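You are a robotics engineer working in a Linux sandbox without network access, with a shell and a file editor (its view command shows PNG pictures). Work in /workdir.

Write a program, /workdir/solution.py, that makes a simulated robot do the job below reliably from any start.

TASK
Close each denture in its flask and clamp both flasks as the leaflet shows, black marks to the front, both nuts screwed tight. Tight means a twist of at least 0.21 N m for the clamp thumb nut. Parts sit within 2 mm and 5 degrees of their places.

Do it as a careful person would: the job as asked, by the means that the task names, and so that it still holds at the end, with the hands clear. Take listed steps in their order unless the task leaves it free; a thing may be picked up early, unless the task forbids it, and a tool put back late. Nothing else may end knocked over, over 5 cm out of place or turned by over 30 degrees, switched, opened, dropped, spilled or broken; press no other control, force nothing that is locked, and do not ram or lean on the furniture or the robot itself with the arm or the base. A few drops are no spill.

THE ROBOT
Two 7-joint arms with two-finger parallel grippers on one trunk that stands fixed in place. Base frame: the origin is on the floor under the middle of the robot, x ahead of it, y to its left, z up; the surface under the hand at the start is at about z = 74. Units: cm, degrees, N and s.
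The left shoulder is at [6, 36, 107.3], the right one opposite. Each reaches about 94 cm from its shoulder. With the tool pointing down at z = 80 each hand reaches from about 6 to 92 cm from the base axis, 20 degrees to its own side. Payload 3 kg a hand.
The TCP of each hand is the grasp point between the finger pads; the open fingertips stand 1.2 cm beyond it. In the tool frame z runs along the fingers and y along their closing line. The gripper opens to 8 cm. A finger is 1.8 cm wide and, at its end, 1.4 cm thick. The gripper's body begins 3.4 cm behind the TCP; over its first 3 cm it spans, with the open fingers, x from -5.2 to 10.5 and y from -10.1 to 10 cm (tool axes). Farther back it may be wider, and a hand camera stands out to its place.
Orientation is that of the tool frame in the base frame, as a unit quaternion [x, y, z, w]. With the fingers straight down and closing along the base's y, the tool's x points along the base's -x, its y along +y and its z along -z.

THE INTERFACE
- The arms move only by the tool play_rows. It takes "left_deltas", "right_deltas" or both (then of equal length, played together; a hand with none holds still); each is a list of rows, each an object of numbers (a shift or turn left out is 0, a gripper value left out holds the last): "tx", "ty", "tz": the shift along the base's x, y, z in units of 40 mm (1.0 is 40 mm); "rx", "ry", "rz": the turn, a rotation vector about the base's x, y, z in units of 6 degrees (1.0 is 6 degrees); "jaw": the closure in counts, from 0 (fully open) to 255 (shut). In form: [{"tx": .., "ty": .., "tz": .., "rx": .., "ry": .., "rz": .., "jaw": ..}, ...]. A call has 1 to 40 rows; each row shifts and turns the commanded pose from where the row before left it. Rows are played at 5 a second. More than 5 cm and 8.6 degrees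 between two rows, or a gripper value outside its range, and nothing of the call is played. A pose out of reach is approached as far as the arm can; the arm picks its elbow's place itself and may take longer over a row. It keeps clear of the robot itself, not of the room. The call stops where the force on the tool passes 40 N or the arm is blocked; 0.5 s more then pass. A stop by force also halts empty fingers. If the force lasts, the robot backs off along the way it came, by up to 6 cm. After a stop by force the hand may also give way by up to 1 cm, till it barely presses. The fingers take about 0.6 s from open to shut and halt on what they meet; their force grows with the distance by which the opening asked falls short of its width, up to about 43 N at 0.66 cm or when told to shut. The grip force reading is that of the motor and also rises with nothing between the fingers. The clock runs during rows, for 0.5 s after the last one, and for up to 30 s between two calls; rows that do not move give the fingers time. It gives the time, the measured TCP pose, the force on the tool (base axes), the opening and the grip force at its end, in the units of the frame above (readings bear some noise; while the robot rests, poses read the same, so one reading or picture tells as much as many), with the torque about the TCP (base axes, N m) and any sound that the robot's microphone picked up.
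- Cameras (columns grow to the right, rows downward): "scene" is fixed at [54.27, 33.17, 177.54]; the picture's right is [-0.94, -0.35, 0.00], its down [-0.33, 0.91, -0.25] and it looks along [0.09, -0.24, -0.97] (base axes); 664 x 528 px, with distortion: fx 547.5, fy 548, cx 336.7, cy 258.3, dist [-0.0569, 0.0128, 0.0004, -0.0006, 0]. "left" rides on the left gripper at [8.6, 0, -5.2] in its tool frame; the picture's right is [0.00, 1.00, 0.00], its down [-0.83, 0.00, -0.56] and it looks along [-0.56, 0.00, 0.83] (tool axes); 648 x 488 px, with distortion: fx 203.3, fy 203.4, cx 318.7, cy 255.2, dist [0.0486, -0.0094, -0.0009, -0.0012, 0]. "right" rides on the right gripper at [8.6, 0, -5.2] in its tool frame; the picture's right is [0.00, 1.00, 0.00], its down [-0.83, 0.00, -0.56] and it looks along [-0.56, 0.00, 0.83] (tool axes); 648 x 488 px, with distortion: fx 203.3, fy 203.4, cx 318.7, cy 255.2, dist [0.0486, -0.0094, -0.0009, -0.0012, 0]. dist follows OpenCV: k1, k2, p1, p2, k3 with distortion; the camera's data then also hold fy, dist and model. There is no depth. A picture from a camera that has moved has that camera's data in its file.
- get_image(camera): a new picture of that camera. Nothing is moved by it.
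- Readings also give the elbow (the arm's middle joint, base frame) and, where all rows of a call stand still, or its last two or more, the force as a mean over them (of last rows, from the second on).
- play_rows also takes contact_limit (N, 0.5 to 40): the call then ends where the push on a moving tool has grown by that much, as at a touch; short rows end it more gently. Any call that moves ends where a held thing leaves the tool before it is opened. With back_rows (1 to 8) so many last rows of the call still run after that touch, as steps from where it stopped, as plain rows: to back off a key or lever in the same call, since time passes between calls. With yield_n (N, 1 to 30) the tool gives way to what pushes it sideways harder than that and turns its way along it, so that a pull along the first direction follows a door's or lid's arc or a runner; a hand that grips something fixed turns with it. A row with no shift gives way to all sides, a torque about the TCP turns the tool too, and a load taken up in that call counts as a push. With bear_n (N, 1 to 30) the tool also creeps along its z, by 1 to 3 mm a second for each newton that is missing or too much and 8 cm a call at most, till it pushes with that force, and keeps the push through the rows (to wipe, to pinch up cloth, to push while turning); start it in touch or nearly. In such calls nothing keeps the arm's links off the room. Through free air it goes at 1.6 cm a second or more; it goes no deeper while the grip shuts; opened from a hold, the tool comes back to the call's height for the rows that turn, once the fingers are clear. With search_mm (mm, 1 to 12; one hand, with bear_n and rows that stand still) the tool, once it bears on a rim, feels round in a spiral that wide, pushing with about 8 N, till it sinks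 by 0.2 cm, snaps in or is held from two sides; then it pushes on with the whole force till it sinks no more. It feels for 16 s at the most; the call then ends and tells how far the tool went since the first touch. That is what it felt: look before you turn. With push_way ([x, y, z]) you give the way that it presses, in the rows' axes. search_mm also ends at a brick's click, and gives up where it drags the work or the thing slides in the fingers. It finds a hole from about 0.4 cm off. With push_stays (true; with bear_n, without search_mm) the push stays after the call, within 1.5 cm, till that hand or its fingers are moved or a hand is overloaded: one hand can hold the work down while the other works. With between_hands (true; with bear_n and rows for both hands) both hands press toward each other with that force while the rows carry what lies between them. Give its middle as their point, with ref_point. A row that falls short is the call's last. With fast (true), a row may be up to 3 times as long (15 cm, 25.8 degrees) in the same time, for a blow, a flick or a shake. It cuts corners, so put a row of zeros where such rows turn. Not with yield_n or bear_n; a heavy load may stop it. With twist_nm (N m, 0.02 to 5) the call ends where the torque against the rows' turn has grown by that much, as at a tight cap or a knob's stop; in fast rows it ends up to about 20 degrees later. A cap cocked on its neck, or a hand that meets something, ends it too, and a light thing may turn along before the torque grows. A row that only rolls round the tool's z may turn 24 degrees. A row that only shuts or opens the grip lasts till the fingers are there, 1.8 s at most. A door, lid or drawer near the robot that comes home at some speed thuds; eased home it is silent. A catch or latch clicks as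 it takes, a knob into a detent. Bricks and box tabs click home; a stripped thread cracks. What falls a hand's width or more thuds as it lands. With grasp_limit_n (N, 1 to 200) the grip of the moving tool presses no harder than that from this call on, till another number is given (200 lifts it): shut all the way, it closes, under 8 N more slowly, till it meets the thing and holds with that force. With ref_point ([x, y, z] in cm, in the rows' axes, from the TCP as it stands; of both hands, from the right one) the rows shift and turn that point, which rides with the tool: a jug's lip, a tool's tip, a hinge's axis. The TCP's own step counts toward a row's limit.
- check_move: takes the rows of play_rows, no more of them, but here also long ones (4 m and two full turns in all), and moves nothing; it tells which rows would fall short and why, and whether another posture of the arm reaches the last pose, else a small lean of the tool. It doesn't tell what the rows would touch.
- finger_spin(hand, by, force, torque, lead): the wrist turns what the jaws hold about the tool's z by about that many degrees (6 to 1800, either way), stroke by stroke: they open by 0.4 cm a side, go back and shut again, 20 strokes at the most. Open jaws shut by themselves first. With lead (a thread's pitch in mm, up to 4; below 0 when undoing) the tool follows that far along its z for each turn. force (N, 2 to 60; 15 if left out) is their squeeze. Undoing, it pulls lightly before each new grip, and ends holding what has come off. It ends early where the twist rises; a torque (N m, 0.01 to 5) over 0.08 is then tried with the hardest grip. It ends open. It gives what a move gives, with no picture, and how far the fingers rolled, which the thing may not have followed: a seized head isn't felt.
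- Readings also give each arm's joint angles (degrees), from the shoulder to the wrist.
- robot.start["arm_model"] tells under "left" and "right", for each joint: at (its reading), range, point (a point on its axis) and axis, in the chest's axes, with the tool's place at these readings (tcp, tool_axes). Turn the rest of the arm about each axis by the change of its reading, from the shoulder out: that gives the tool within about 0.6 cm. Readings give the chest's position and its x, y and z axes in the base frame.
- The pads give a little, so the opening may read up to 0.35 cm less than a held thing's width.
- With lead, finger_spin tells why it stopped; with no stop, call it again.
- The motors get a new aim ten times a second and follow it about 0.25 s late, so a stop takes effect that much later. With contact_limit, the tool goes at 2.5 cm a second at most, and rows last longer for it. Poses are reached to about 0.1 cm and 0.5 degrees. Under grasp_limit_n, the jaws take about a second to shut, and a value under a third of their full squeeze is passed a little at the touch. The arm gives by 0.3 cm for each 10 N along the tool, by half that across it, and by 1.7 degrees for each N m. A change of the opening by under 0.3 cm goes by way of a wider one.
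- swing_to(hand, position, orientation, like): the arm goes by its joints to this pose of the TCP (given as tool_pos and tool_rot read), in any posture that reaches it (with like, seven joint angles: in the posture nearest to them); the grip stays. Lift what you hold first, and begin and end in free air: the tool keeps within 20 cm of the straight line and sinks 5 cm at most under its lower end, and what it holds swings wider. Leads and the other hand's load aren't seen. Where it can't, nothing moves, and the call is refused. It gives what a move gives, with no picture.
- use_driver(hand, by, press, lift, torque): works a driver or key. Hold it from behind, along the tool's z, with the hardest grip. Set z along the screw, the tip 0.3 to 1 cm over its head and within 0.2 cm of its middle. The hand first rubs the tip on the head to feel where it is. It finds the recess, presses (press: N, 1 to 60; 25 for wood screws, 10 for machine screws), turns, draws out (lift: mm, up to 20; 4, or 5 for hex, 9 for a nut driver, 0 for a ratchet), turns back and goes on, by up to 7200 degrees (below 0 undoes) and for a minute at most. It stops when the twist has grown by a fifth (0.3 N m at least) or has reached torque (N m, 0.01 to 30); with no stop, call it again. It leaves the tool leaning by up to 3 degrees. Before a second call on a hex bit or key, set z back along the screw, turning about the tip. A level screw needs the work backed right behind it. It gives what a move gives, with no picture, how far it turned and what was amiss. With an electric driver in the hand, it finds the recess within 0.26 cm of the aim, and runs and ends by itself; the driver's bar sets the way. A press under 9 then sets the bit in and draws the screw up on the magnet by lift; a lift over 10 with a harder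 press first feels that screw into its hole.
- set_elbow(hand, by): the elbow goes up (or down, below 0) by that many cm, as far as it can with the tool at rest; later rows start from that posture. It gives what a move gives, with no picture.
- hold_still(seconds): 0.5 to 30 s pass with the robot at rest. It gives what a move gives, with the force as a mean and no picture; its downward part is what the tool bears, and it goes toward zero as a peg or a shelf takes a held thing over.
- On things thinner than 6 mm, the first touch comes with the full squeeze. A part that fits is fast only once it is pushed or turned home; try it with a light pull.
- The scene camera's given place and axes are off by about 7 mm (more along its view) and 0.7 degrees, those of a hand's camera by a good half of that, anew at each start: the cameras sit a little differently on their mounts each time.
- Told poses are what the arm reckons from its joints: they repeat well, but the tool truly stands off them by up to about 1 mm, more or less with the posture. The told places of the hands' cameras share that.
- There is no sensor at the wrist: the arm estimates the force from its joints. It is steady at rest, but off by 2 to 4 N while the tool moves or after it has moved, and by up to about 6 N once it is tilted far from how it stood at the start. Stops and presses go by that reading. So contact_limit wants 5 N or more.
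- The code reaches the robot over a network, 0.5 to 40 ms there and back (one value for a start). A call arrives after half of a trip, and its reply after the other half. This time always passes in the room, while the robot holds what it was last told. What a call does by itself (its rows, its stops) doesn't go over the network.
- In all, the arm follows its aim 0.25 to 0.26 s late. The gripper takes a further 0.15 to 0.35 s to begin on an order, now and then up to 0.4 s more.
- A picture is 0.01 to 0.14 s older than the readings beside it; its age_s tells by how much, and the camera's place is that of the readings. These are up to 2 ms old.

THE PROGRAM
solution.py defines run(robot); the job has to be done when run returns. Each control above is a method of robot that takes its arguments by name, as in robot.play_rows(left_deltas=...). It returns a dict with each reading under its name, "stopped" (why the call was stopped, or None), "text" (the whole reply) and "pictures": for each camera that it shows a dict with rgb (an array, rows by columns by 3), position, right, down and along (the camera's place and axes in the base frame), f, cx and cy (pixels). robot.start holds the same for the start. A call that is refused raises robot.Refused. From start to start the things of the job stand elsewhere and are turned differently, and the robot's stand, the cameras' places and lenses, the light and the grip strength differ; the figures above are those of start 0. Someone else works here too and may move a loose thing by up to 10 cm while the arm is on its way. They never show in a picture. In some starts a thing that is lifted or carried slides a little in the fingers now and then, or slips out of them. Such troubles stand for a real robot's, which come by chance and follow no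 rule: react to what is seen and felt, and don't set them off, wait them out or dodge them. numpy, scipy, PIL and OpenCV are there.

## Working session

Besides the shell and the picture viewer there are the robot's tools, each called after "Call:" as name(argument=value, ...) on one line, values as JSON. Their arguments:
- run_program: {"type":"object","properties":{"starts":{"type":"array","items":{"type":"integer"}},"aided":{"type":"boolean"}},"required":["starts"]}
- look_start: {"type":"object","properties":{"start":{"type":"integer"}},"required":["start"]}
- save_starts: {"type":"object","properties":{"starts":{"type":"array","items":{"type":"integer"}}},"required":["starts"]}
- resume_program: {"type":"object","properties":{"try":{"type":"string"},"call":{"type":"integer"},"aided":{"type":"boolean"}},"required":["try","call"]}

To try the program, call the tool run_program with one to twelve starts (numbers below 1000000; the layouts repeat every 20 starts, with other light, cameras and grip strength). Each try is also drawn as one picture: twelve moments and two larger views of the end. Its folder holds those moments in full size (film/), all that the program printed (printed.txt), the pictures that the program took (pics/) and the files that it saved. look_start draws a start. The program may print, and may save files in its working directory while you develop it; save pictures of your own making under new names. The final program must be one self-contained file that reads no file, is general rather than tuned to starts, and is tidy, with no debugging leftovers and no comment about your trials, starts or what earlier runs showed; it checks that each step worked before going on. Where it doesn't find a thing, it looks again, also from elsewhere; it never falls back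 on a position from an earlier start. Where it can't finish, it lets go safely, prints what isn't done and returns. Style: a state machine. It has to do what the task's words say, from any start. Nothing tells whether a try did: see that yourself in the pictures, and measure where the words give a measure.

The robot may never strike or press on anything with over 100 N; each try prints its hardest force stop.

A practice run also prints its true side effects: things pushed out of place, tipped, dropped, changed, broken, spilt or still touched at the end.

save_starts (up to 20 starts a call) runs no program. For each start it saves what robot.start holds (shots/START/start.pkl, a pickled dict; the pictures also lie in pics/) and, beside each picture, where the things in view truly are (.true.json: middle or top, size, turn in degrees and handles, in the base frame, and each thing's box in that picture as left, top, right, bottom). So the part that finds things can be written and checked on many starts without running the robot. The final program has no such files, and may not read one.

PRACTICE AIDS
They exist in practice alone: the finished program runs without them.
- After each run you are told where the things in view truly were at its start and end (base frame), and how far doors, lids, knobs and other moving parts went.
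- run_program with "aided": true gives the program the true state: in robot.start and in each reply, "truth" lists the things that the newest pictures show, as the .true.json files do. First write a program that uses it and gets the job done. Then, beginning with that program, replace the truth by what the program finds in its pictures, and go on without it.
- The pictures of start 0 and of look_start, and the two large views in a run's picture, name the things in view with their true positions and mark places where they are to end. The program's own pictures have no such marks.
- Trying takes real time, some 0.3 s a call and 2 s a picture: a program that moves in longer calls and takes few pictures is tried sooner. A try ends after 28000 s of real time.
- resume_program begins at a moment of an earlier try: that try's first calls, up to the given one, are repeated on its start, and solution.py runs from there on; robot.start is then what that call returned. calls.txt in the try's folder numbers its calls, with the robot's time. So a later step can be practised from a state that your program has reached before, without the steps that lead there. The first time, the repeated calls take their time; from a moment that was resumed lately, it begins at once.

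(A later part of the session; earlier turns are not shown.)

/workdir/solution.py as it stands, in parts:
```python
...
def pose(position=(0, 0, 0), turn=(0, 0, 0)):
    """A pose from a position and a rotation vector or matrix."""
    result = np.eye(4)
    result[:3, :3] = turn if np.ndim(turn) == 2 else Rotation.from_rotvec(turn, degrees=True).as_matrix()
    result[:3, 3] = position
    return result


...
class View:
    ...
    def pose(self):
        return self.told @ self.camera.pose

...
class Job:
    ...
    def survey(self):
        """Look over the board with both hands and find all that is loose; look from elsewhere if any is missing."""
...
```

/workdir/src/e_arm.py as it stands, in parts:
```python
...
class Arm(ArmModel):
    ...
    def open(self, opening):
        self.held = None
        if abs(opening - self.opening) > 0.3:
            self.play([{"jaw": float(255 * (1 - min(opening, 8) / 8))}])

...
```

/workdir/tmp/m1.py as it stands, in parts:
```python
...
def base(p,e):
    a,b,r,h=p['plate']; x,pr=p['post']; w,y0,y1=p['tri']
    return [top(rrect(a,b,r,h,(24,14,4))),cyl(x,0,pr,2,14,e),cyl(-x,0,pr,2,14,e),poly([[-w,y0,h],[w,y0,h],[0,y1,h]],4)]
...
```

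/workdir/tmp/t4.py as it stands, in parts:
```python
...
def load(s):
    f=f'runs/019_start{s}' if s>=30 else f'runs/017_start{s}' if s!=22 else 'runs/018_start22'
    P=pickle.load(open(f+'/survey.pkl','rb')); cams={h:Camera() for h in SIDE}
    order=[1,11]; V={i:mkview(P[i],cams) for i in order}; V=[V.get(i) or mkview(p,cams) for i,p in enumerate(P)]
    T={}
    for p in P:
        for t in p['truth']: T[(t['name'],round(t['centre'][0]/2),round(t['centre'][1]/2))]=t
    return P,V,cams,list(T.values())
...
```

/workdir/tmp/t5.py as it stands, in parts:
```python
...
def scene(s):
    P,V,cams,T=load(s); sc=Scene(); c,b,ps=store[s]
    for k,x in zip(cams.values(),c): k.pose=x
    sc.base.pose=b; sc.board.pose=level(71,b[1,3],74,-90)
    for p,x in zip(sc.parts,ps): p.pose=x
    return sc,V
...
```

```bash
cd /workdir && cat src/d_plan.py
```

```text
# ---------------------------------------------------------------------------------------- planning

DOWN = pose(turn=(0, 180, 0))
UPPER_ARM, FOREARM, WRIST_REACH = 32.7, 39.3, 71.75
WRIST_BACK, WRIST_ASIDE = 20.0, 8.8
FINGER_BOXES = [((-0.9, 0.0, -1.0), (0.9, 1.4, 1.2)), ((-1.1, 0.2, -3.4), (1.1, 2.7, -1.0))]
HAND_BOXES = [((-2.4, -10.3, -6.0), (2.4, 10.3, -3.4)), ((-3.0, -10.3, -16.0), (3.0, 10.3, -6.0)),  # body
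              ((-5.3, -1.8, -8.5), (-3.0, 1.8, -4.3)),                                              # plug
              ((6.8, -1.3, -7.1), (10.6, 1.3, -3.4)), ((3.0, -0.4, -10.0), (8.6, 0.4, -7.4))]       # camera, stalk
CLUTTER_Z = 77.6    # the tray and the shirts beyond the board's ends
CARRY_Z = 81.0      # a held part passes over the others
CLEAR_Z = 96.0      # the fingertips pass over the posts
STALK_ROLL = 7.0    # takes the camera's stalk past a post


def attitude(yaw=0.0, pitch=0.0, roll=0.0):
    """A tool pose at the origin; pitch lowers the camera, roll lifts a finger."""
    return pose(turn=Rotation.from_euler("ZXY", [yaw, roll, -pitch], degrees=True).as_matrix()) @ DOWN


def tip_drop(pitch):
    """How far the lowest edge of a fingertip lies under the TCP."""
    return 1.2 * np.cos(np.radians(pitch)) + 0.9 * abs(np.sin(np.radians(pitch)))


# Tool poses about a fingertip edge that pulls along +x, each with its opening and its lean over the part.
HOOKS = [
    # the broad side of the shut fingers, with the camera behind or ahead
    *((attitude(0, -lean) @ pose((0.9, 0, -1.2)), 0.0, lean) for lean in (0, 15, 25, 32, 38, 44, 50)),
    *((attitude(180, lean) @ pose((-0.9, 0, -1.2)), 0.0, lean) for lean in (0, 15)),
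    # their narrow side
    *((pose((0, aside * side, tip_drop(pitch))) @ attitude(90 * side, pitch) @ pose((0, 1.4 * side, 0)), 0.0, 0)
      for pitch, aside in ((0, 0), (17, 0), (-30, 0), (-45, 0), (23, -0.7)) for side in (1, -1)),
    # one finger of the open hand
    *((attitude(90 * side, 0, lean * side) @ pose((0, -4 * side, -1.2)), 8.0, lean)
      for lean in (0, 4, 8, 12) for side in (1, -1)),
    *((attitude(0, -41) @ pose((0.9, side * (opening / 2 + 0.7), -1.2)), opening, 41)
      for opening in (4.0, 8.0) for side in (1, -1))]
# Tool poses about the edge of one fingertip that bears on a part far ahead, each with its opening.
PRESSERS = [(attitude(yaw, -lean) @ pose((0.9, side * (opening / 2 + 0.7), -1.2)), opening)
            for yaw in range(135, 226, 15) for lean in (30, 38, 44, 50) for opening in (4.0, 8.0) for side in (1, -1)]
# Tool poses and openings for one finger that pushes the base's end, with the hand leaning back from the post.
PUSHERS = [(attitude(0, 11) @ pose((0.9, 2.7 * side, -1.2)), 4.0) for side in (1, -1)]


def hand_boxes(opening):
    finger = np.add(FINGER_BOXES, (0, opening / 2, 0))
    return np.concatenate([finger, finger * [1, -1, 1], HAND_BOXES])


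def box_distances(points, boxes):
    """Distance of each point from the nearest of some boxes."""
    outside = np.abs(points[:, None] - boxes.mean(axis=1)) - np.abs(boxes[:, 1] - boxes[:, 0]) / 2
    return np.sqrt(np.sum(np.maximum(outside, 0) ** 2, axis=2).min(axis=1))


class Obstacles:
    """Things as a cloud of balls. Hands come from above, so what overhangs counts down to the ground."""

    def __init__(self, things):
        self.things, clouds = list(things), []
        for thing in self.things:
            balls = np.c_[carry(thing.pose, thing.shape.balls[:, :3]), thing.shape.balls[:, 3]]
            drops = np.arange(3, thing.middle[2] - BOARD_Z, 3) if thing.shape in ON_POSTS else ()
            clouds.append(np.vstack([balls, *(balls[::2] - (0, 0, drop, 0) for drop in drops)]))
        self.points, self.radii = np.vstack(clouds)[:, :3], np.vstack(clouds)[:, 3]
        self.owners = np.repeat(np.arange(len(clouds)), [len(cloud) for cloud in clouds])

    def nearer(self, distances, margin):
        return {self.things[i] for i in np.unique(self.owners[distances - self.radii < margin])}

    def near_part(self, shape, where, margin):
        return self.nearer(box_distances(within(where, self.points), np.array(shape.boxes)), margin)


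class ArmModel:
    """Reach and bulk of one arm."""

    def __init__(self, hand, start):
        self.side = SIDE[hand]
        self.shoulder = np.add(start["chest position"], start["arm_model"][hand]["point"][0])

    def wrist(self, tools, rounds=0):
        """The wrist's place and the way from it to the tool's axis: for a straight arm, refined for a bent one."""
        axis, tip = tools[..., :3, 2], tools[..., :3, 3]
        aside = across(tip - self.shoulder, axis)
        for _ in range(rounds):
            aside = unit(aside + across(self.forearm(tip - WRIST_BACK * axis - WRIST_ASIDE * aside), axis))
        return tip - WRIST_BACK * axis - WRIST_ASIDE * aside, aside

    def forearm(self, wrist, bow=12):
        """The forearm's way at the wrist (or, without its bow, from the elbow, which stays up and a bit out)."""
        length = np.clip(np.linalg.norm(wrist - self.shoulder, axis=-1, keepdims=True), 20, WRIST_REACH)
        way = unit(wrist - self.shoulder)
        up = across(UP + 0.23 * self.side * np.cross(UP, way), way)
        dip = np.arccos((length ** 2 + FOREARM ** 2 - UPPER_ARM ** 2) / (2 * length * FOREARM)) + np.radians(bow)
        return np.cos(dip) * way - np.sin(dip) * up

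    def bend(self, tools):
        """The sine of the tool's angle under the forearm; below 0 the wrist would have to flip over."""
        return np.sum(tools[..., :3, 2] * across(-UP, self.forearm(self.wrist(tools)[0])), axis=-1)

    def twist(self, tools):
        """The last joint's angle from the middle of its range."""
        x, y, _ = np.einsum("...i,...ij->j...", self.wrist(tools)[1], tools[..., :3, :3])
        return wrapped(heading((-x, -y)) + 45 * self.side)

    def stretch(self, tools):
        return np.linalg.norm(self.wrist(tools)[0] - self.shoulder, axis=-1)

    def reaches(self, tools, spare=0.0):
        return ((self.stretch(tools) < WRIST_REACH - spare) & (np.abs(self.twist(tools)) < 156 - 10 * spare)
                & (self.bend(tools) > spare / 5 - 0.05))

    def strain(self, tools):
        """A cost for coming near the ends of reach, twist and bend."""
        stretch, twist = self.stretch(tools), np.abs(self.twist(tools))
        excesses = (stretch - 69, 6 * (stretch - 71.2), (twist - 135) / 5, twist / 200, 20 * (0.25 - self.bend(tools)))
        return np.maximum(excesses, 0).sum(axis=0)

    def reachable(self, tool):
        """A pose, drawn toward the shoulder if the arm is too short for it."""
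        inward = unit((self.shoulder - tool[:3, 3]) * [1, 1, 0])
        return shifted(tool, 1.2 * max(self.stretch(tool) - WRIST_REACH, 0) * inward)

    def route(self, start, goal, step=3.5, turn=7.0):
        """Poses from one to another, turning the way round that the last joint allows."""
        ends = []
        for tool in (start, goal):
            lean = unit(np.cross(-UP, tool[:3, 2])) * (180 - tilt(tool))
            yaw = heading(-(pose(turn=-lean) @ tool)[:3, 0])
            middle = heading(tool[:3, 3] - self.shoulder) - 45 * self.side + self.twist(tool)
            ends.append(np.r_[tool[:3, 3], lean, wrapped(yaw, middle)])
        change = ends[1] - ends[0]
        count = int(max(np.linalg.norm(change[:3]) / step, np.linalg.norm(change[3:]) / turn)) + 1
        return [pose(state[:3], state[3:6]) @ attitude(state[6]) for state in np.linspace(*ends, count + 1)]

    def limb_distances(self, tool, points):
        """Distance of each point from wrist and forearm, taken as rods."""
        wrist, aside = self.wrist(tool, 3)
        back, inner = -self.forearm(wrist, 0), self.side * np.cross(tool[:3, 2], aside)
        rods = [(carry(tool, (0, 0, -14.5)), carry(tool, (0, 0, -23)), 4.5), (carry(tool, (0, 0, -20)), wrist, 5.0),
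                (wrist, wrist + 8 * inner, 6.0), (wrist + 8.5 * inner, wrist + 20 * back + 4 * inner, 5.0),
                (wrist + 18 * back, wrist + FOREARM * back, 6.0)]
        distances = np.inf
        for a, b, radius in rods:
            share = np.clip((points - a) @ (b - a) / np.sum((b - a) ** 2), 0, 1)
            distances = np.minimum(distances, np.linalg.norm(points - a - share[:, None] * (b - a), axis=1) - radius)
        return distances

    def hits(self, tool, opening, obstacles, margin):
        """The things that hand or arm would come too near, at a pose or on the last of the way down to it."""
        points, boxes = within(tool, obstacles.points), hand_boxes(opening)
        distances = self.limb_distances(tool, obstacles.points)
        near = np.flatnonzero(np.all(np.abs(points - (2.6, 0, -7.4)) < (11, 13.3, 11.6), axis=1))
        near = near[box_distances(points[near], boxes) < margin + 2]
        for rise in np.arange(0, 3, 0.5):
            distances[near] = np.minimum(distances[near], box_distances(points[near] - rise * tool[2, :3], boxes))
        return obstacles.nearer(distances, margin)

    def crowding(self, tool, obstacles):
        """A cost for leaving the arm little room, since it picks its elbow's place itself."""
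        return 10 * max(2.5 - np.min(self.limb_distances(tool, obstacles.points) - obstacles.radii), 0)


@dataclass
class Plan:
    """A way to move a thing: a grasp, or a stroke of a fingertip that ends at a second tool pose."""
    cost: float
    part: Thing
    arm: ArmModel
    tool: np.ndarray
    opening: float
    end: np.ndarray = None
    blockers: set = frozenset()
    trail: list = ()          # the poses through which a stroke takes the thing
    direct: bool = False      # the same grasp can take the part to its seat
    bears: bool = False       # the fingertip presses on the part from above

    @property
    def tools(self):
        return [self.tool] if self.end is None else np.linspace(self.tool, self.end, max(4, len(self.trail) // 2))

    def among(self, refusals):
        return any(plan.arm is self.arm and np.all(np.abs(plan.tool - self.tool) < (0.12, 0.12, 0.12, distance))
                   for plan, distance in refusals)


def grips_on(shape):
    """Tool poses in a part's frame, each with its cost and opening."""
    width = 2 * shape.half[1]
    if shape.symmetry:
        turns, rolls = (0, 180), (0, 4, -4) + ((9, -9) if shape.height > 1.5 else ())
        shifts = [shape.grip_x] + [side * x for x in (1.6, 2.8, 4.4) if x < shape.half[0] - 1.5 for side in (1, -1)]
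        asides = (0, (7.2 - width) / 2, (width - 7.2) / 2)
    else:
        turns, rolls, shifts, asides = range(0, 360, 10), (0,), (0, -0.45, -0.9), (0,)
    for turn, pitch, roll in itertools.product(turns, (0, 12, 18, 23, -12, -22, -30, -38, -45), rolls):
        rise = shape.half[1] * np.tan(np.radians(abs(roll)))
        tip_z = min(shape.tip_z, max(shape.height - 0.9 - 2 * rise, 0.1))
        height = tip_z + tip_drop(pitch) + rise * (1 + 2.2 / shape.half[1])
        for shift, aside in itertools.product(shifts, asides):
            sunk = 0
            if not shape.symmetry:
                if shift < -0.5 and -35 < pitch < 20:
                    continue
                sunk, shift = min(-shift / 2, shape.tip_z - 0.15), -shift if pitch > 20 else shift
            grip = level(0, 0, height - sunk, turn) @ pose((-shift, aside, 0)) @ attitude(0, pitch, roll)
            off_centre = abs(shift - shifts[0]) / shape.half[0] + bool(aside)
            cost = abs(pitch) / 5 + 2 * abs(roll) / shape.height + 6 * off_centre
            yield cost, grip, 8.0 if aside else min(width + 1.6, 8.0)
            if not aside:
                yield cost + 2, grip, width + 0.7
            if sunk:
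                yield cost + 3, shifted(grip, (sunk + 0.1) * UP), width + 1.2
            if not aside and not roll and not pitch and shape is shape.upright:
                for bite in (0.55, 0.12):
                    yield cost + 6 / bite, shifted(grip, (shape.height - bite + 1.2 - height) * UP), width + 1.2


class Planner:
    """Finds grasps, pulls, parking places, placing poses and ways that the arms can take without collision."""

    def __init__(self, scene, arms):
        self.scene, self.arms = scene, arms
        self.grips = {shape: [np.array(column) for column in zip(*grips_on(shape))]
                      for shape in {part.shape for part in scene.parts}.union(TOPPLED)}
        self.refused = []    # plans not to be made again, each with the distance within which others count as the same
        self.bad_spots = []  # parking places that the held part couldn't be brought to
        self.lane = []       # poses between which the base is to slide
        self.blocked = []    # plans for which a part is being moved out of the way

    def obstacles(self, part):
        return Obstacles(self.scene.known(part) + self.scene.pegs())

    def clamp_at(self, shift):
        return [Thing(thing.name, thing.shape, pose=shifted(thing.pose, shift)) for thing in self.scene.clamp()]

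    def obstacles_at_turn(self, part):
        """All things but a part, once the base is in its place and the parts before that one are on it."""
        scene = self.scene
        earlier = scene.parts[:scene.parts.index(part)]
        clamp = self.clamp_at(-scene.aside)
        clamp += [Thing(thing.name, thing.kind, pose=seat)
                  for thing in earlier if not thing.placed for seat in scene.seats(thing)]
        return Obstacles(clamp + [thing for thing in scene.loose() if thing not in (*earlier, part)] + scene.pegs())

    def clears_ground(self, tool, opening):
        boxes = hand_boxes(opening)
        own = (boxes[:, :1] + corners((0, 0, 0), (1, 1, 1)) * np.diff(boxes, axis=1)).reshape(-1, 3)
        points = carry(tool, own)
        beyond = np.abs(within(self.scene.board.pose, points)[:, 0]) > BOARD.half[0] + 3
        ground = np.where(beyond, CLUTTER_Z, self.scene.ground(points, 0.3))
        return np.all(points[:, 2] > ground + np.where(own[:, 2] > -2, 0.03, 0.4))

    def way(self, arm, goal):
        """Poses over the hand and over a goal, at the lowest level at which hand and load can cross."""
        obstacles = None if self.scene.board.pose is None else self.obstacles(arm.held)
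        for z in np.arange(CARRY_Z if obstacles else CLEAR_Z, CLEAR_Z + 5, 1.5):
            ends = [arm.reachable(raised(tool, max(z, tool[2, 3]))) for tool in (arm.tool, goal)]
            if not obstacles or not any(arm.hits(tool, arm.opening, obstacles, 1.0)
                                        or arm.held and obstacles.near_part(arm.held.shape, tool @ arm.hold, 1.0)
                                        for tool in arm.route(*ends, step=1.5, turn=5)):
                break
        return ends

    def entry(self, part, seat, tool):
        """For a tool pose at a seat, the poses on the way in: in front of the clamp, then over the seat."""
        height = within(self.scene.base.pose, seat[:3, 3])[2]
        over = shifted(tool, UP * (POST_TOP + 0.7 - height if part.shape in ON_POSTS else 1.9))
< truncated lines 273-310 >
...ons = shifted(where, overhang / 2) @ grips, []
        for arm in self.arms:
            costs = oddities + arm.strain(tools) + 20 * (direct is False) * (oddities > 2)
            usable = arm.reaches(tools, spare) & ((oddities <= 2) | (not direct))
            options += [(Plan(costs[i], part, arm, tools[i], openings[i]), oddities[i]) for i in np.flatnonzero(usable)]
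        best, later = None, None if direct is None else self.obstacles_at_turn(part)
        for plan, oddity in sorted(options, key=lambda option: option[0].cost):
            if best and plan.cost >= best.cost:
                break
            if not self.passable(plan, obstacles, movable, spare):
                continue
            plan.cost += 100 * len(plan.blockers) + plan.arm.crowding(plan.tool, obstacles)
            if direct is not None and oddity <= 2 and not part.toppled:
                placing = self.placing(plan.arm, part, inverse(plan.tool) @ where, later, 0.2)
                plan.cost += placing[0] if placing else 20
                plan.direct = bool(placing)
            if (plan.direct or not direct) and (best is None or plan.cost < best.cost):
                best = plan
        return best

    def swept(self, part, trail, obstacles):
        """The things that a part would run into on a trail; one that lies on the table can't get onto the board."""
        way, touching = unit((trail[-1] - part.pose)[:3, 3]), obstacles.near_part(part.shape, part.pose, 0.3)
        swept, *passed = (obstacles.near_part(part.shape, where, 0.1) for where in trail[::-2])
        swept -= {thing for thing in touching if unit(part.middle - thing.middle) @ way > 0.6}
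        depths = [self.scene.inside_board(carry(where, part.shape.outline[:, :3])).max() for where in trail]
        if part.pose[2, 3] < TABLE_Z + 0.2 and max(depths) > 0.3:
            swept.add(self.scene.board)
        return swept | set().union(*passed) - touching

    def drag(self, part, obstacles, movable):
        """The best way to slide a long part that lies beyond the board, under a fingertip, to in front of an arm."""
        shape, board, options = part.shape, self.scene.board.pose[:3, 3], []
        if shape.half[0] < 3 or part.middle[0] < board[0] + BOARD.half[1]:
            return None
        pressers, openings = map(np.array, zip(*PRESSERS))
        for arm, y in itertools.product(self.arms, range(30, int(abs(part.middle[1])) + 3, -4)):
            goal = np.array([board[0] + BOARD.half[1] + shape.half[0] + 0.6, arm.side * y, part.middle[2]])
            draw = goal - part.middle
            trail = list(np.linspace(part.pose, shifted(part.pose, draw), int(np.linalg.norm(draw)) + 1)[1:])
            swept = self.swept(part, trail, obstacles)
            if not swept <= set(movable) or abs(goal[1] - board[1]) > BOARD.half[0] - shape.half[0]:
                continue
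            for margin in (1.5, 0.9, 0.45):
                spots = carry(part.pose, inset(shape.outline, margin, shape.height)[:, :3])
                tools = pose(spots[np.linalg.norm(spots - arm.shoulder, axis=1).argmin()]) @ pressers
                ends = pose(draw) @ tools
                costs = 300 - 5 * y - 10 * margin + arm.strain(tools) + arm.strain(ends)
                options += [Plan(costs[i], part, arm, tools[i], openings[i], ends[i], swept, trail, bears=True)
                            for i in np.flatnonzero(arm.reaches(tools) & arm.reaches(ends))]
        options.sort(key=lambda plan: plan.cost)
        return next((plan for plan in options if self.passable(plan, obstacles, movable)), None)

    def pull(self, part, catches, obstacles, movable, twice):
        """The best way to hook a fingertip behind a part and draw it to where it can be grasped, or drawn again."""
        options = []
        for (catch, gap, way), length in itertools.product(catches, (3, 5, 8)):
            trail = self.trail(part, catch, direction(way), length)
            swept = self.swept(part, trail, obstacles)
            if not swept <= set(movable):
                continue
            hook = part.pose @ level(*catch, way - heading(part.pose[:3, 0]))
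            if tilt(hook) > 10:
                hook = level(*hook[:3, 3], way)
            draw = (length + 0.3) * direction(way) + (carry(trail[-1], catch)[2] - hook[2, 3]) * UP
            for arm, (turned, opening, lean) in itertools.product(self.arms, HOOKS):
                back = gap + max(part.shape.height - catch[2], 0.5) * np.tan(np.radians(lean))
                tool = hook @ pose((-back, 0, 0)) @ turned
                if arm.reaches(tool) and arm.reaches(shifted(tool, draw)):
                    cost = 40 + length + tilt(DOWN @ tool) / 5 + arm.strain(tool)
                    options.append(Plan(cost, part, arm, tool, opening, shifted(tool, draw), swept, trail))
        best, outcomes = None, {}
        for plan in sorted(options, key=lambda option: option.cost + 100 * len(option.blockers)):
            if best and plan.cost + 100 * len(plan.blockers) >= best.cost:
                break
            if not self.passable(plan, obstacles, movable):
                continue
            if id(plan.trail) not in outcomes:
                drawn = Thing(part.name, part.shape, pose=plan.trail[-1])
                outcomes[id(plan.trail)] = (self.grasp(drawn, drawn.pose, obstacles, movable, spare=0.5)
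                                            or twice and self.taking(drawn, obstacles, movable))
            outcome = outcomes[id(plan.trail)]
            if outcome:
                plan.cost += outcome.cost + 100 * len(plan.blockers - outcome.blockers)
                plan.cost += max(plan.arm.crowding(tool, obstacles) for tool in plan.tools)
                if best is None or plan.cost < best.cost:
                    best = plan
        return best

    @staticmethod
    def catches(part):
        """Points by which to pull a long part (a pin, the far wall), each with the finger's gap and a heading."""
        shape = part.shape
        for x, way in itertools.product((-PIN_X, PIN_X), range(90, 271, 15)) if shape.mark_z else ():
            yield np.array([x, 0, shape.height + 0.12]), PIN_R + 0.3, way
        for end, side in itertools.product((-1, 1), (-1, 1)) if shape.half[0] > 3 else ():
            if side * part.pose[0, 1] > 0.3:
                yield np.r_[(shape.half - (1.5, 0)) * (end, side), 0.3], 0.4, heading(-side * part.pose[:3, 1])

    @staticmethod
    def shoves(part):
        """The same for moving any part straight in any direction, by its foot or by its top."""
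        shape = part.shape
        for way, z in itertools.product(range(0, 360, 15), (0.15, min(shape.height - 0.5, 1))):
            yield z * UP, np.max(-shape.outline[:, :3] @ (direction(way) @ part.pose[:3, :3])) + 0.4, way

    def trail(self, part, catch, way, length):
        """The poses through which a part swings when a point near its end is drawn along a way."""
        point, yaw, poses = carry(part.pose, catch), heading(part.pose[:3, 0]), []
        for _ in range(length):
            pivot = point - 1.65 * catch[0] * direction(yaw)
            point = point + way
            yaw = heading(catch[0] * (point - pivot)) if catch[0] else yaw
            poses.append(self.scene.rests(part.shape, level(*point, yaw) @ pose(-catch))[-1][0])
        return poses

    def free_spots(self, arm, waiting, margin):
        """Poses on the board at which the held part can be set down: near ones with room round them first."""
        shape, board, now = arm.held.shape, self.scene.board.pose, self.obstacles(arm.held)
        limit = BOARD.half - (max(shape.half[0] - 1, 2.2), 2.2)
        spots = carry(board, grid(-limit, limit + 0.1, BOARD.height, 1.6).reshape(-1, 3))
        room = np.linalg.norm(spots[:, None, :2] - now.points[:, :2], axis=2).min(axis=1) - shape.half[1]
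        spots, room = spots[room > margin], room[room > margin]
        costs = np.linalg.norm(spots - arm.tool[:3, 3], axis=1) / 5 - np.minimum(room, 5)
        costs += sum(2 * np.maximum(16 - np.linalg.norm(other.middle - spots, axis=1), 0) for other in waiting)
        for plan in self.blocked:
            distances = [plan.arm.limb_distances(tool, spots) for tool in plan.tools]
            distances += [np.linalg.norm(tool[:3, 3] - spots, axis=1) - 11 for tool in plan.tools]
            costs += 3 * np.maximum(shape.half[0] + 3 - np.min(distances, axis=0), 0)
        costs += sum(4 * np.maximum(6 - np.linalg.norm(spot - spots, axis=1), 0) for spot in self.bad_spots)
        places = np.tile([level(0, 0, 0, yaw) for yaw in range(0, 360, 30)], (len(spots), 1, 1))
        places[:, :3, 3] = np.repeat(spots, 12, axis=0)
        tools = places @ inverse(arm.hold)
        costs = np.repeat(costs, 12) + arm.strain(tools) + np.abs(arm.twist(tools) - arm.twist(arm.tool)) / 60
        for i in sorted(np.flatnonzero(arm.reaches(tools, 0.5)), key=costs.__getitem__):
            blocked = (self.in_lane(shape, places[i], self.lane, 4) or now.near_part(shape, places[i], margin)
                       or arm.hits(tools[i], 2 * shape.half[1] + 1.2, now, 0.5))
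            if not blocked and self.clears_ground(shifted(tools[i], UP), 8.0):
                yield places[i]

    def parking(self, arm, waiting):
        """Where to set the held part down: away from waiting parts and, if possible, ready to go to its seat."""
        part, later, fallbacks, tried = arm.held, self.obstacles_at_turn(arm.held), [], set()
        for where in itertools.chain(self.free_spots(arm, waiting, 1.2), self.free_spots(arm, waiting, 0.6)):
            key = (where if part.shape.symmetry else where[:, 3]).tobytes()
            if key not in tried:
                tried.add(key)
                if self.grasp(part, where, later, direct=True, spare=0.5):
                    return where
                if len(fallbacks) < 30:
                    plan = self.grasp(part, where, later, self.scene.loose(), spare=0.3)
                    fallbacks.append((plan.cost if plan else np.inf, where))
        return min(fallbacks, key=lambda fallback: fallback[0], default=(0, None))[1]

    @staticmethod
    def in_lane(shape, where, lane, run_up):
        """Whether a part lies where the base slides between some poses, or within a run-up of that."""
        if not lane:
            return False
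        along, aside, _ = within(lane[0], carry(where, shape.outline[:, :3])).T
        stops = [within(lane[0], stop[:3, 3])[0] for stop in lane]
        beyond = np.maximum(min(stops) - along, along - max(stops)) - BASE.half[0]
        return np.any((beyond < run_up) & (np.abs(aside) < BASE.half[1] + 0.2 * run_up))

    def slides(self, lengths):
        """Plans to push the base along itself by one of some lengths, the best first."""
        base, plans = self.scene.base, []
        clamp, around = Obstacles(self.scene.clamp()), Obstacles(self.scene.loose() + self.scene.pegs())
        for length, arm, (pusher, opening) in itertools.product(lengths, self.arms, PUSHERS):
            ahead = base.pose @ level(0, 0, 0, 180 * (length < 0))
            tool, touch, end = (ahead @ pose((x - BASE.half[0], 0, 1)) @ pusher for x in (-0.5, 0, abs(length) + 0.9))
            if arm.reaches(tool) and arm.reaches(end) and not arm.hits(shifted(touch, UP), opening, clamp, 0.2):
                lane = [base.pose, base.pose @ pose((length, 0, 0))]
                blockers = {thing for thing in around.things if self.in_lane(thing.shape, thing.pose, lane, 1.5)}
                blockers |= arm.hits(tool, opening, around, 0.3)
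                cost = 15 * len(clamp.things) + abs(length) + arm.strain(end) + 8 * len(blockers)
                plans.append(Plan(cost, base, arm, tool, opening, end, blockers, lane))
        return sorted((plan for plan in plans if not plan.among(self.refused)), key=lambda plan: plan.cost)

    def stranded(self, parts):
        """Those of some parts that can't be grasped where they lie once the clamp is being filled."""
        loose = self.scene.loose()
        return [part for part in parts if not self.grasp(part, part.pose, self.obstacles_at_turn(part), loose)]

    def taking(self, part, obstacles, movable, direct=None, twice=False):
        return (self.grasp(part, part.pose, obstacles, movable, direct)
                or self.pull(part, self.catches(part), obstacles, movable, twice)
                or self.pull(part, self.shoves(part), obstacles, movable, twice)
                or self.drag(part, obstacles, movable))

    def first_move(self, part, movable, direct=None, twice=False):
        """The plan to begin with to get at a part: its own, or that for a part in its way."""
        movable, obstacles = movable - {part}, self.obstacles(part)
        for burden in sorted(self.scene.burdens(part) & movable, key=self.scene.parts.index):
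            if first := self.first_move(burden, movable):
                return first
        while (plan := self.taking(part, obstacles, movable, direct, twice)) and plan.blockers:
            blocker = min(plan.blockers, key=self.scene.parts.index)
            if first := self.first_move(blocker, movable):
                self.blocked.append(plan)
                return first
            movable = movable - {blocker}
        return plan

    def first_slide(self, slides):
        """The plan to begin with to slide the base in one of some ways: the push, or that for a part in its lane."""
        scene, loose = self.scene, self.scene.loose()
        for slide in slides:
            moves = [self.first_move(part, set(loose)) for part in loose if part in slide.blockers]
            if slide.blockers <= set(loose) and all(moves):
                self.lane = [scene.base.pose, scene.home, slide.trail[-1]]
                return moves[0] if moves else slide
        return None

    def first_fetch(self, part):
        """The plan to begin with to get at a stranded part, with the base slid aside if that is easier."""
        scene, loose = self.scene, set(self.scene.loose()) - {part}
        along, others = scene.base.pose[:3, 0], [*loose, *scene.pegs()]
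        unhindered, here = (self.taking(part, Obstacles(others + clamp), loose) for clamp in ([], scene.clamp()))
        least, worthwhile = here.cost if here else np.inf, []
        for slide in self.slides(np.arange(-21, 22, 3) - scene.aside @ along) if unhindered else ():
            if part in slide.blockers or slide.cost + unhindered.cost >= least:
                continue
            shift = (slide.trail[-1] - scene.base.pose)[:3, 3]
            slid = self.clamp_at(shift - 0.8 * along) + self.clamp_at(shift + 0.8 * along)
            plan = self.taking(part, Obstacles(others + slid), loose)
            if plan and slide.cost + plan.cost < least:
                least, worthwhile = slide.cost + plan.cost, [slide] + worthwhile
        return self.first_slide(worthwhile) or self.first_move(part, loose) or self.first_move(part, loose, twice=True)
```

```bash
cd /workdir && cat src/e_arm.py; ls -d 0* | tail -30 | tr '\n' ' '; ls runs | tail -3
```

```text
# -------------------------------------------------------------------------------------------- arms

TOUCH_N, DRAG_N, STROKE_N = 6, 18, 32


class Setback(Exception):
    """A step didn't turn out as planned."""


def row(shift=(0, 0, 0), turn=(0, 0, 0)):
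    return dict(zip(("tx", "ty", "tz", "rx", "ry", "rz"), np.r_[np.divide(shift, 4), np.divide(turn, 6)].tolist()))


PAUSE = [row()] * 3


class Arm(ArmModel):
    """One arm with its gripper and camera, driven in terms of tool poses."""

    def __init__(self, robot, hand):
        super().__init__(hand, robot.start)
        self.robot, self.hand, self.reading = robot, hand, robot.start
        self.camera = Camera()
        self.rest = pose((66, 46 * self.side, 101)) @ DOWN
        self.held = None    # the thing in the fingers
        self.hold = None    # its pose in the tool frame
        self.meant = None   # that pose as the grasp should have left it

    @property
    def tool(self):
        turn = Rotation.from_quat(self.reading[f"{self.hand}_tool_rot"])
        return pose(self.reading[f"{self.hand}_tool_pos"], turn.as_matrix())

    @property
    def opening(self):
        return self.reading[f"{self.hand}_width"]

    @property
    def wound_up(self):
        """Whether the shoulder's joints have drifted far round, which cuts the arm's reach."""
        return np.any(np.abs(self.reading[f"{self.hand}_joint angles"])[[0, 2]] > (70, 40))

    def unwind(self):
        """Get back to a posture like the first, as far as the robot finds a way."""
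        with contextlib.suppress(self.robot.Refused):
            self.reading = self.robot.set_elbow(hand=self.hand, by=20)
        with contextlib.suppress(self.robot.Refused):
            if self.wound_up:
                self.reading = self.robot.swing_to(hand=self.hand, position=self.reading[f"{self.hand}_tool_pos"],
                                                   orientation=self.reading[f"{self.hand}_tool_rot"],
                                                   like=self.robot.start[f"{self.hand}_joint angles"])

    def rows(self, goals):
        return [row(*step_between(a, b)) for leg in itertools.pairwise([self.tool, *goals])
                for a, b in itertools.pairwise(self.route(*leg))]

    def call(self, rows, **options):
        self.reading = self.robot.play_rows(**{f"{self.hand}_deltas": rows}, **options)
        return self.reading["stopped"]

    def play(self, rows, **options):
        """Play rows and see that the load stays in the fingers; gives whether they ended at a touch."""
        for first in range(0, len(rows), 40):
            stopped = self.call(rows[first:first + 40], **options)
            if self.held and not self.holds():
                raise Setback(f"the {self.held.name} isn't in the fingers as it should be")
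            if stopped and "as was asked" not in stopped:
                raise Setback(f"the {self.hand} arm {stopped}")
            if "leant on" in self.reading["text"]:
                raise Setback(f"the {self.hand} arm touched something")
            if stopped:
                return True
        return False

    def can_move(self, *goals):
        """Whether the robot itself reckons that it gets to the last of some poses by way of the others."""
        rows = [row(*step_between(a, b)) for leg in itertools.pairwise([self.tool, *goals])
                for a, b in itertools.pairwise(self.route(*leg, step=20, turn=30))]
        text = self.robot.check_move(**{f"{self.hand}_deltas": rows})["text"]
        return not text.partition(" (")[0].endswith(f" {len(rows)}")

    def move(self, *goals, **options):
        self.play(self.rows(goals), **options)
        if not close_to(self.tool, goals[-1], 1, 5):
            raise Setback(f"the {self.hand} arm didn't get there")

    def trim(self, goal):
        """Go to a pose and steer out what is left of the error."""
        self.move(goal)
        for _ in range(6):
            error = step_between(self.tool, goal)
            wide = np.abs(error) > [(0.04, 0.04, 0.2), (0.4, 0.4, 0.25)]
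            if not wide.any():
                break
            self.play([row(*(0.6 * error * wide))])
        if not close_to(self.tool, goal, 0.3, 2):
            raise Setback(f"the {self.hand} arm doesn't reach")

    def feel(self, shift, step=0.15, limit=TOUCH_N):
        """Shift the tool gently; gives whether it touched something on the way."""
        count = int(np.linalg.norm(shift) / step) + 1
        return self.play([row(shift / count)] * count, contact_limit=limit)

    def lower(self, z, step=0.15, limit=TOUCH_N):
        return self.feel((z - self.tool[2, 3]) * UP, step, limit)

    def search(self):
        """Bear down lightly and feel round till the held part sinks."""
        self.call(PAUSE, bear_n=8, search_mm=5, push_way=[0, 0, -1])

    def drag(self, shift):
        """Bear down on what is under the fingertip, and slide it along."""
        self.play(PAUSE + [row(shift / 30)] * 30, bear_n=DRAG_N, push_way=[0, 0, -1])

    def sink(self, goal, rolled):
        """Lower the held part till the tool is at a pose, feeling round if need be; gives whether it got there."""
        shape, z = self.held.shape, goal[2, 3]
        seated = 0.6 * shape.sinks
        doubtful = seated if shape is DENTURE else 0.12 if rolled else 0.4 * shape.sinks
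        self.lower(z - 0.6)
        for _ in range(2):
            before = self.tool[2, 3]
            if before > z + doubtful:
                self.search()
            if not z + shape.sinks < self.tool[2, 3] < before - 0.2:
                break
            self.lower(z - 0.6)
        return self.tool[2, 3] < z + seated and np.linalg.norm((self.tool - goal)[:2, 3]) < 0.55

    def rise(self, height):
        count = int(height / 1.5) + 1
        self.play([row(UP * height / count)] * count)

    def open(self, opening):
        self.held = None
        if abs(opening - self.opening) > 0.3:
            self.play([{"jaw": float(255 * (1 - min(opening, 8) / 8))}])

    def grip(self, thing):
        """Shut the fingers on a thing at its known pose."""
        self.held, self.hold = thing, inverse(self.tool) @ thing.pose
        self.meant = squared(self.hold, thing.shape)
        self.play([{"jaw": 255}], grasp_limit_n=thing.shape.squeeze)

    def holds(self):
        """Whether the fingers' opening fits the thing that should be in them."""
        return bool(self.held) and abs(self.opening - 2 * self.held.shape.half[1]) < 0.5

    def release(self):
        self.open(self.opening + 1.2)

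    def look(self):
        self.play(PAUSE)
        picture = self.robot.get_image(camera=self.hand)["pictures"][self.hand]
        return View(picture, self.camera, self.tool, self.opening)

    def spin(self, angle):
        """Screw on the nut between the fingers; gives whether it got tight."""
        self.held = None
        self.reading = self.robot.finger_spin(hand=self.hand, by=angle, force=15, torque=NUT_TORQUE,
                                              lead=10 * THREAD_PITCH * np.sign(angle).item())
        return "rose to the torque" in self.reading["text"]
053_start74
054_start74
054_start88ls: cannot access '0*': No such file or directory
```

```bash
cd /workdir && cat runs/050_start88/printed.txt; sed -n 60,100p runs/050_start88/calls.txt | cut -c1-150
```

```text
Setback: the brass flask cover isn't where it was
No way to get at the brass flask cover
No way to get at the brass flask cover
No way to get at the brass flask cover
Not done: not in the clamp are brass flask bottom, pink denture, brass flask ring, brass flask cover, silver flask bottom, red denture, silver flask ring, silver flask cover, blue press bar, yellow spring, yellow spring, black nut, black nut
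Not done: the nuts aren't both tight.
60 111.3 s play_rows
61 112.4 s play_rows
62 112.4 s get_image
63 115.3 s play_rows
64 117.2 s play_rows
65 120.6 s play_rows
66 121.7 s play_rows
67 122.8 s play_rows
68 124.0 s play_rows
69 124.0 s get_image
70 156.5 s play_rows
71 156.8 s check_move
72 160.3 s play_rows
73 161.5 s play_rows
74 164.9 s play_rows
75 165.6 s play_rows
76 169.1 s play_rows
77 176.7 s play_rows
78 177.8 s play_rows
79 179.3 s play_rows
80 180.4 s play_rows
81 180.4 s get_image
82 187.8 s check_move
83 191.5 s play_rows
84 192.7 s play_rows
85 194.7 s play_rows
86 195.9 s play_rows
87 195.9 s get_image
88 197.1 s play_rows
89 198.2 s play_rows
90 204.4 s play_rows
91 205.9 s play_rows
92 207.0 s play_rows
93 207.1 s get_image
94 209.0 s play_rows
95 210.1 s play_rows
96 210.2 s get_image
97 211.9 s play_rows
98 213.0 s play_rows
99 213.1 s get_image
100 215.6 s play_rows
```

```bash
cd /workdir && ls shots | tr '\n' ' '; ls shots/8 shots/8/pics; ./py - <<'P'
import json,glob
for f in glob.glob('shots/8/pics/*scene*.true.json'):
    t=json.load(open(f))
    t=t if isinstance(t,list) else t.get('things',t)
    for x in t:
        print(x if 'base' in x['name'] else x['name'])
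P
grep -n "aside\|home" src/c_scene.py
```

```text
0 1 10 11 12 13 14 15 16 17 18 19 2 3 4 5 6 7 8 9 shots/8:
pics
start.pkl

shots/8/pics:
000_left.json
000_left.png
000_left.true.json
000_right.json
000_right.png
000_right.true.json
000_scene.json
000_scene.png
000_scene.true.json
brass flask bottom
pink denture
brass flask ring
brass flask cover
silver flask bottom
red denture
silver flask ring
silver flask cover
blue press bar
yellow clamp spring
yellow clamp spring
clamp thumb nut
clamp thumb nut
{'name': 'flask clamp base', 'centre': [74.0, -1.5, 83.0], 'size': [16.0, 9.6, 16.5], 'yaw': -90.0, 'tilt': 0, 'foot_top_z': [74.8, 91.3], 'box': [274, 210, 354, 294]}
grey parts board
folded teal t-shirt
12:    """The typical colour at some points of a thing, glare aside; None if they show nowhere."""
107:        self.aside = np.zeros(3)    # how far the base has been pushed from its place
110:    def home(self):
111:        return shifted(self.base.pose, -self.aside)
136:        base, z = self.home, POST_TOP - THREAD_START if part.kind is NUT else self.seat_height(part)
146:            errors = carry(part.pose, points) - carry(seat, points) - self.aside
265:            hints = [shifted(seat, self.aside + z * UP) for seat in self.seats(part) for z in (0, part.kind.sinks)]
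```

```bash
cd /workdir && cat > fresh <<'E'
#!/bin/bash
# fresh X Y : debug build that starts a fresh Job in a resumed try; X Y is the base's home
cd /workdir; ./build >/dev/null
./py - "$@" >> solution.py <<'P'
import sys,pickle
s=pickle.load(open('/workdir/shots/0/start.pkl','rb'))
print(f"""_START = '{pickle.dumps({'arm_model':s['arm_model']}).hex()}'
_run0 = run
def run(robot):
    robot.start.update(_pk.loads(bytes.fromhex(_START))); _run0(robot)
def scenario(job):
    job.survey(); a = np.r_[job.scene.base.pose[:2, 3] - ({sys.argv[1]}, {sys.argv[2]}), 0]
    job.scene.aside = a * (np.linalg.norm(a) > 1.5)
    job.survey = lambda: (delattr(job, 'survey'), job.choose)[1]
""")
P
E
chmod +x fresh; ./fresh 74.0 -1.5; tail -8 solution.py | cut -c1-150
```

```text
_run0 = run
def run(robot):
    robot.start.update(_pk.loads(bytes.fromhex(_START))); _run0(robot)
def scenario(job):
    job.survey(); a = np.r_[job.scene.base.pose[:2, 3] - (74.0, -1.5), 0]
    job.scene.aside = a * (np.linalg.norm(a) > 1.5)
    job.survey = lambda: (delattr(job, 'survey'), job.choose)[1]
```

Call:
resume_program(try="050_start88", call=87, aided=true)

```text
start 88: the program ran to its end; ended at 2163 s after 938 calls; force stops 0; side effects: none; picture: runs/055_start88/film.png
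truly, at the start (base frame, cm): brass flask bottom middle [60.1, 14.2, 76.1], turned 2.0 degrees; pink denture middle [73.5, 26.0, 75.6], turned -90.0 degrees; brass flask ring middle [63.5, 27.0, 76.2], turned -90.0 degrees; brass flask cover middle [87.3, 3.0, 75.4], turned -89.0 degrees; silver flask bottom middle [57.5, -18.0, 76.1], turned -118.0 degrees; red denture middle [73.5, -29.0, 75.6], turned -90.0 degrees; silver flask ring middle [57.0, -33.1, 76.2], turned -163.0 degrees; silver flask cover middle [73.5, -18.0, 75.6], turned -90.0 degrees; blue press bar middle [57.8, -2.1, 75.3], turned 118.0 degrees; yellow clamp spring middle [77.2, 19.2, 75.9], turned 50.0 degrees; yellow clamp spring middle [76.8, 13.9, 75.9], turned 142.0 degrees; clamp thumb nut middle [83.2, -7.7, 75.6], turned -96.0 degrees; clamp thumb nut middle [82.8, -25.1, 75.6], turned -86.0 degrees; teal t-shirt middle [68.6, -55.0, 78.5], its own corners (two of the hem, then the upper outer ends) [[73.0, -41.4, 74.6], [70.5, -55.0, 74.5], [60.9, -46.4, 74.7], [76.5, -48.0, 74.5]], the middle of its top edge [67.7, -68.9, 75.3], 13% lying open; flask clamp base middle [74.0, -1.5, 83.0], turned -90.0 degrees; grey parts board middle [71.0, -1.5, 75.0], turned -90.0 degrees
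truly, at the end (base frame, cm): brass flask bottom middle [73.2, -1.4, 77.8], turned -90.0 degrees; brass flask ring middle [73.2, -1.4, 79.9], turned -90.0 degrees; brass flask cover middle [73.2, -1.4, 81.5], turned -90.0 degrees; silver flask bottom middle [73.2, -1.4, 83.0], turned -90.0 degrees; silver flask ring middle [73.2, -1.5, 85.1], turned -89.0 degrees; silver flask cover middle [73.2, -1.5, 86.7], turned -89.0 degrees; blue press bar middle [73.2, -1.4, 87.4], turned 90.0 degrees; yellow clamp spring middle [73.1, 4.7, 89.0], turned 53.0 degrees; yellow clamp spring middle [73.2, -7.6, 89.0], turned 53.0 degrees; clamp thumb nut middle [73.2, 4.8, 90.9], turned 146.0 degrees; clamp thumb nut middle [73.3, -7.6, 90.9], turned -126.0 degrees; teal t-shirt middle [68.6, -56.8, 78.5], its own corners (two of the hem, then the upper outer ends) [[73.4, -43.3, 74.6], [70.5, -56.9, 74.5], [61.2, -48.0, 74.7], [76.7, -50.0, 74.5]], the middle of its top edge [67.3, -70.8, 75.3], 13% lying open; folded teal t-shirt middle [75.1, 50.3, 76.9], turned -89.0 degrees; folded teal t-shirt middle [75.7, 50.7, 74.9], turned -91.0 degrees; grey laundry basket middle [81.5, -57.7, 76.5], turned -92.0 degrees; teal t-shirt middle [93.6, -57.6, 78.5], its own corners (two of the hem, then the upper outer ends) [[96.5, -43.5, 74.6], [95.5, -57.4, 74.5], [85.0, -49.9, 74.7], [100.7, -49.7, 74.5]], the middle of its top edge [94.2, -71.6, 75.3], 13% lying open
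Setback: the brass flask cover isn't in the fingers as it should be
Setback: the brass flask cover isn't in the fingers as it should be
Both flasks are closed and clamped.
```

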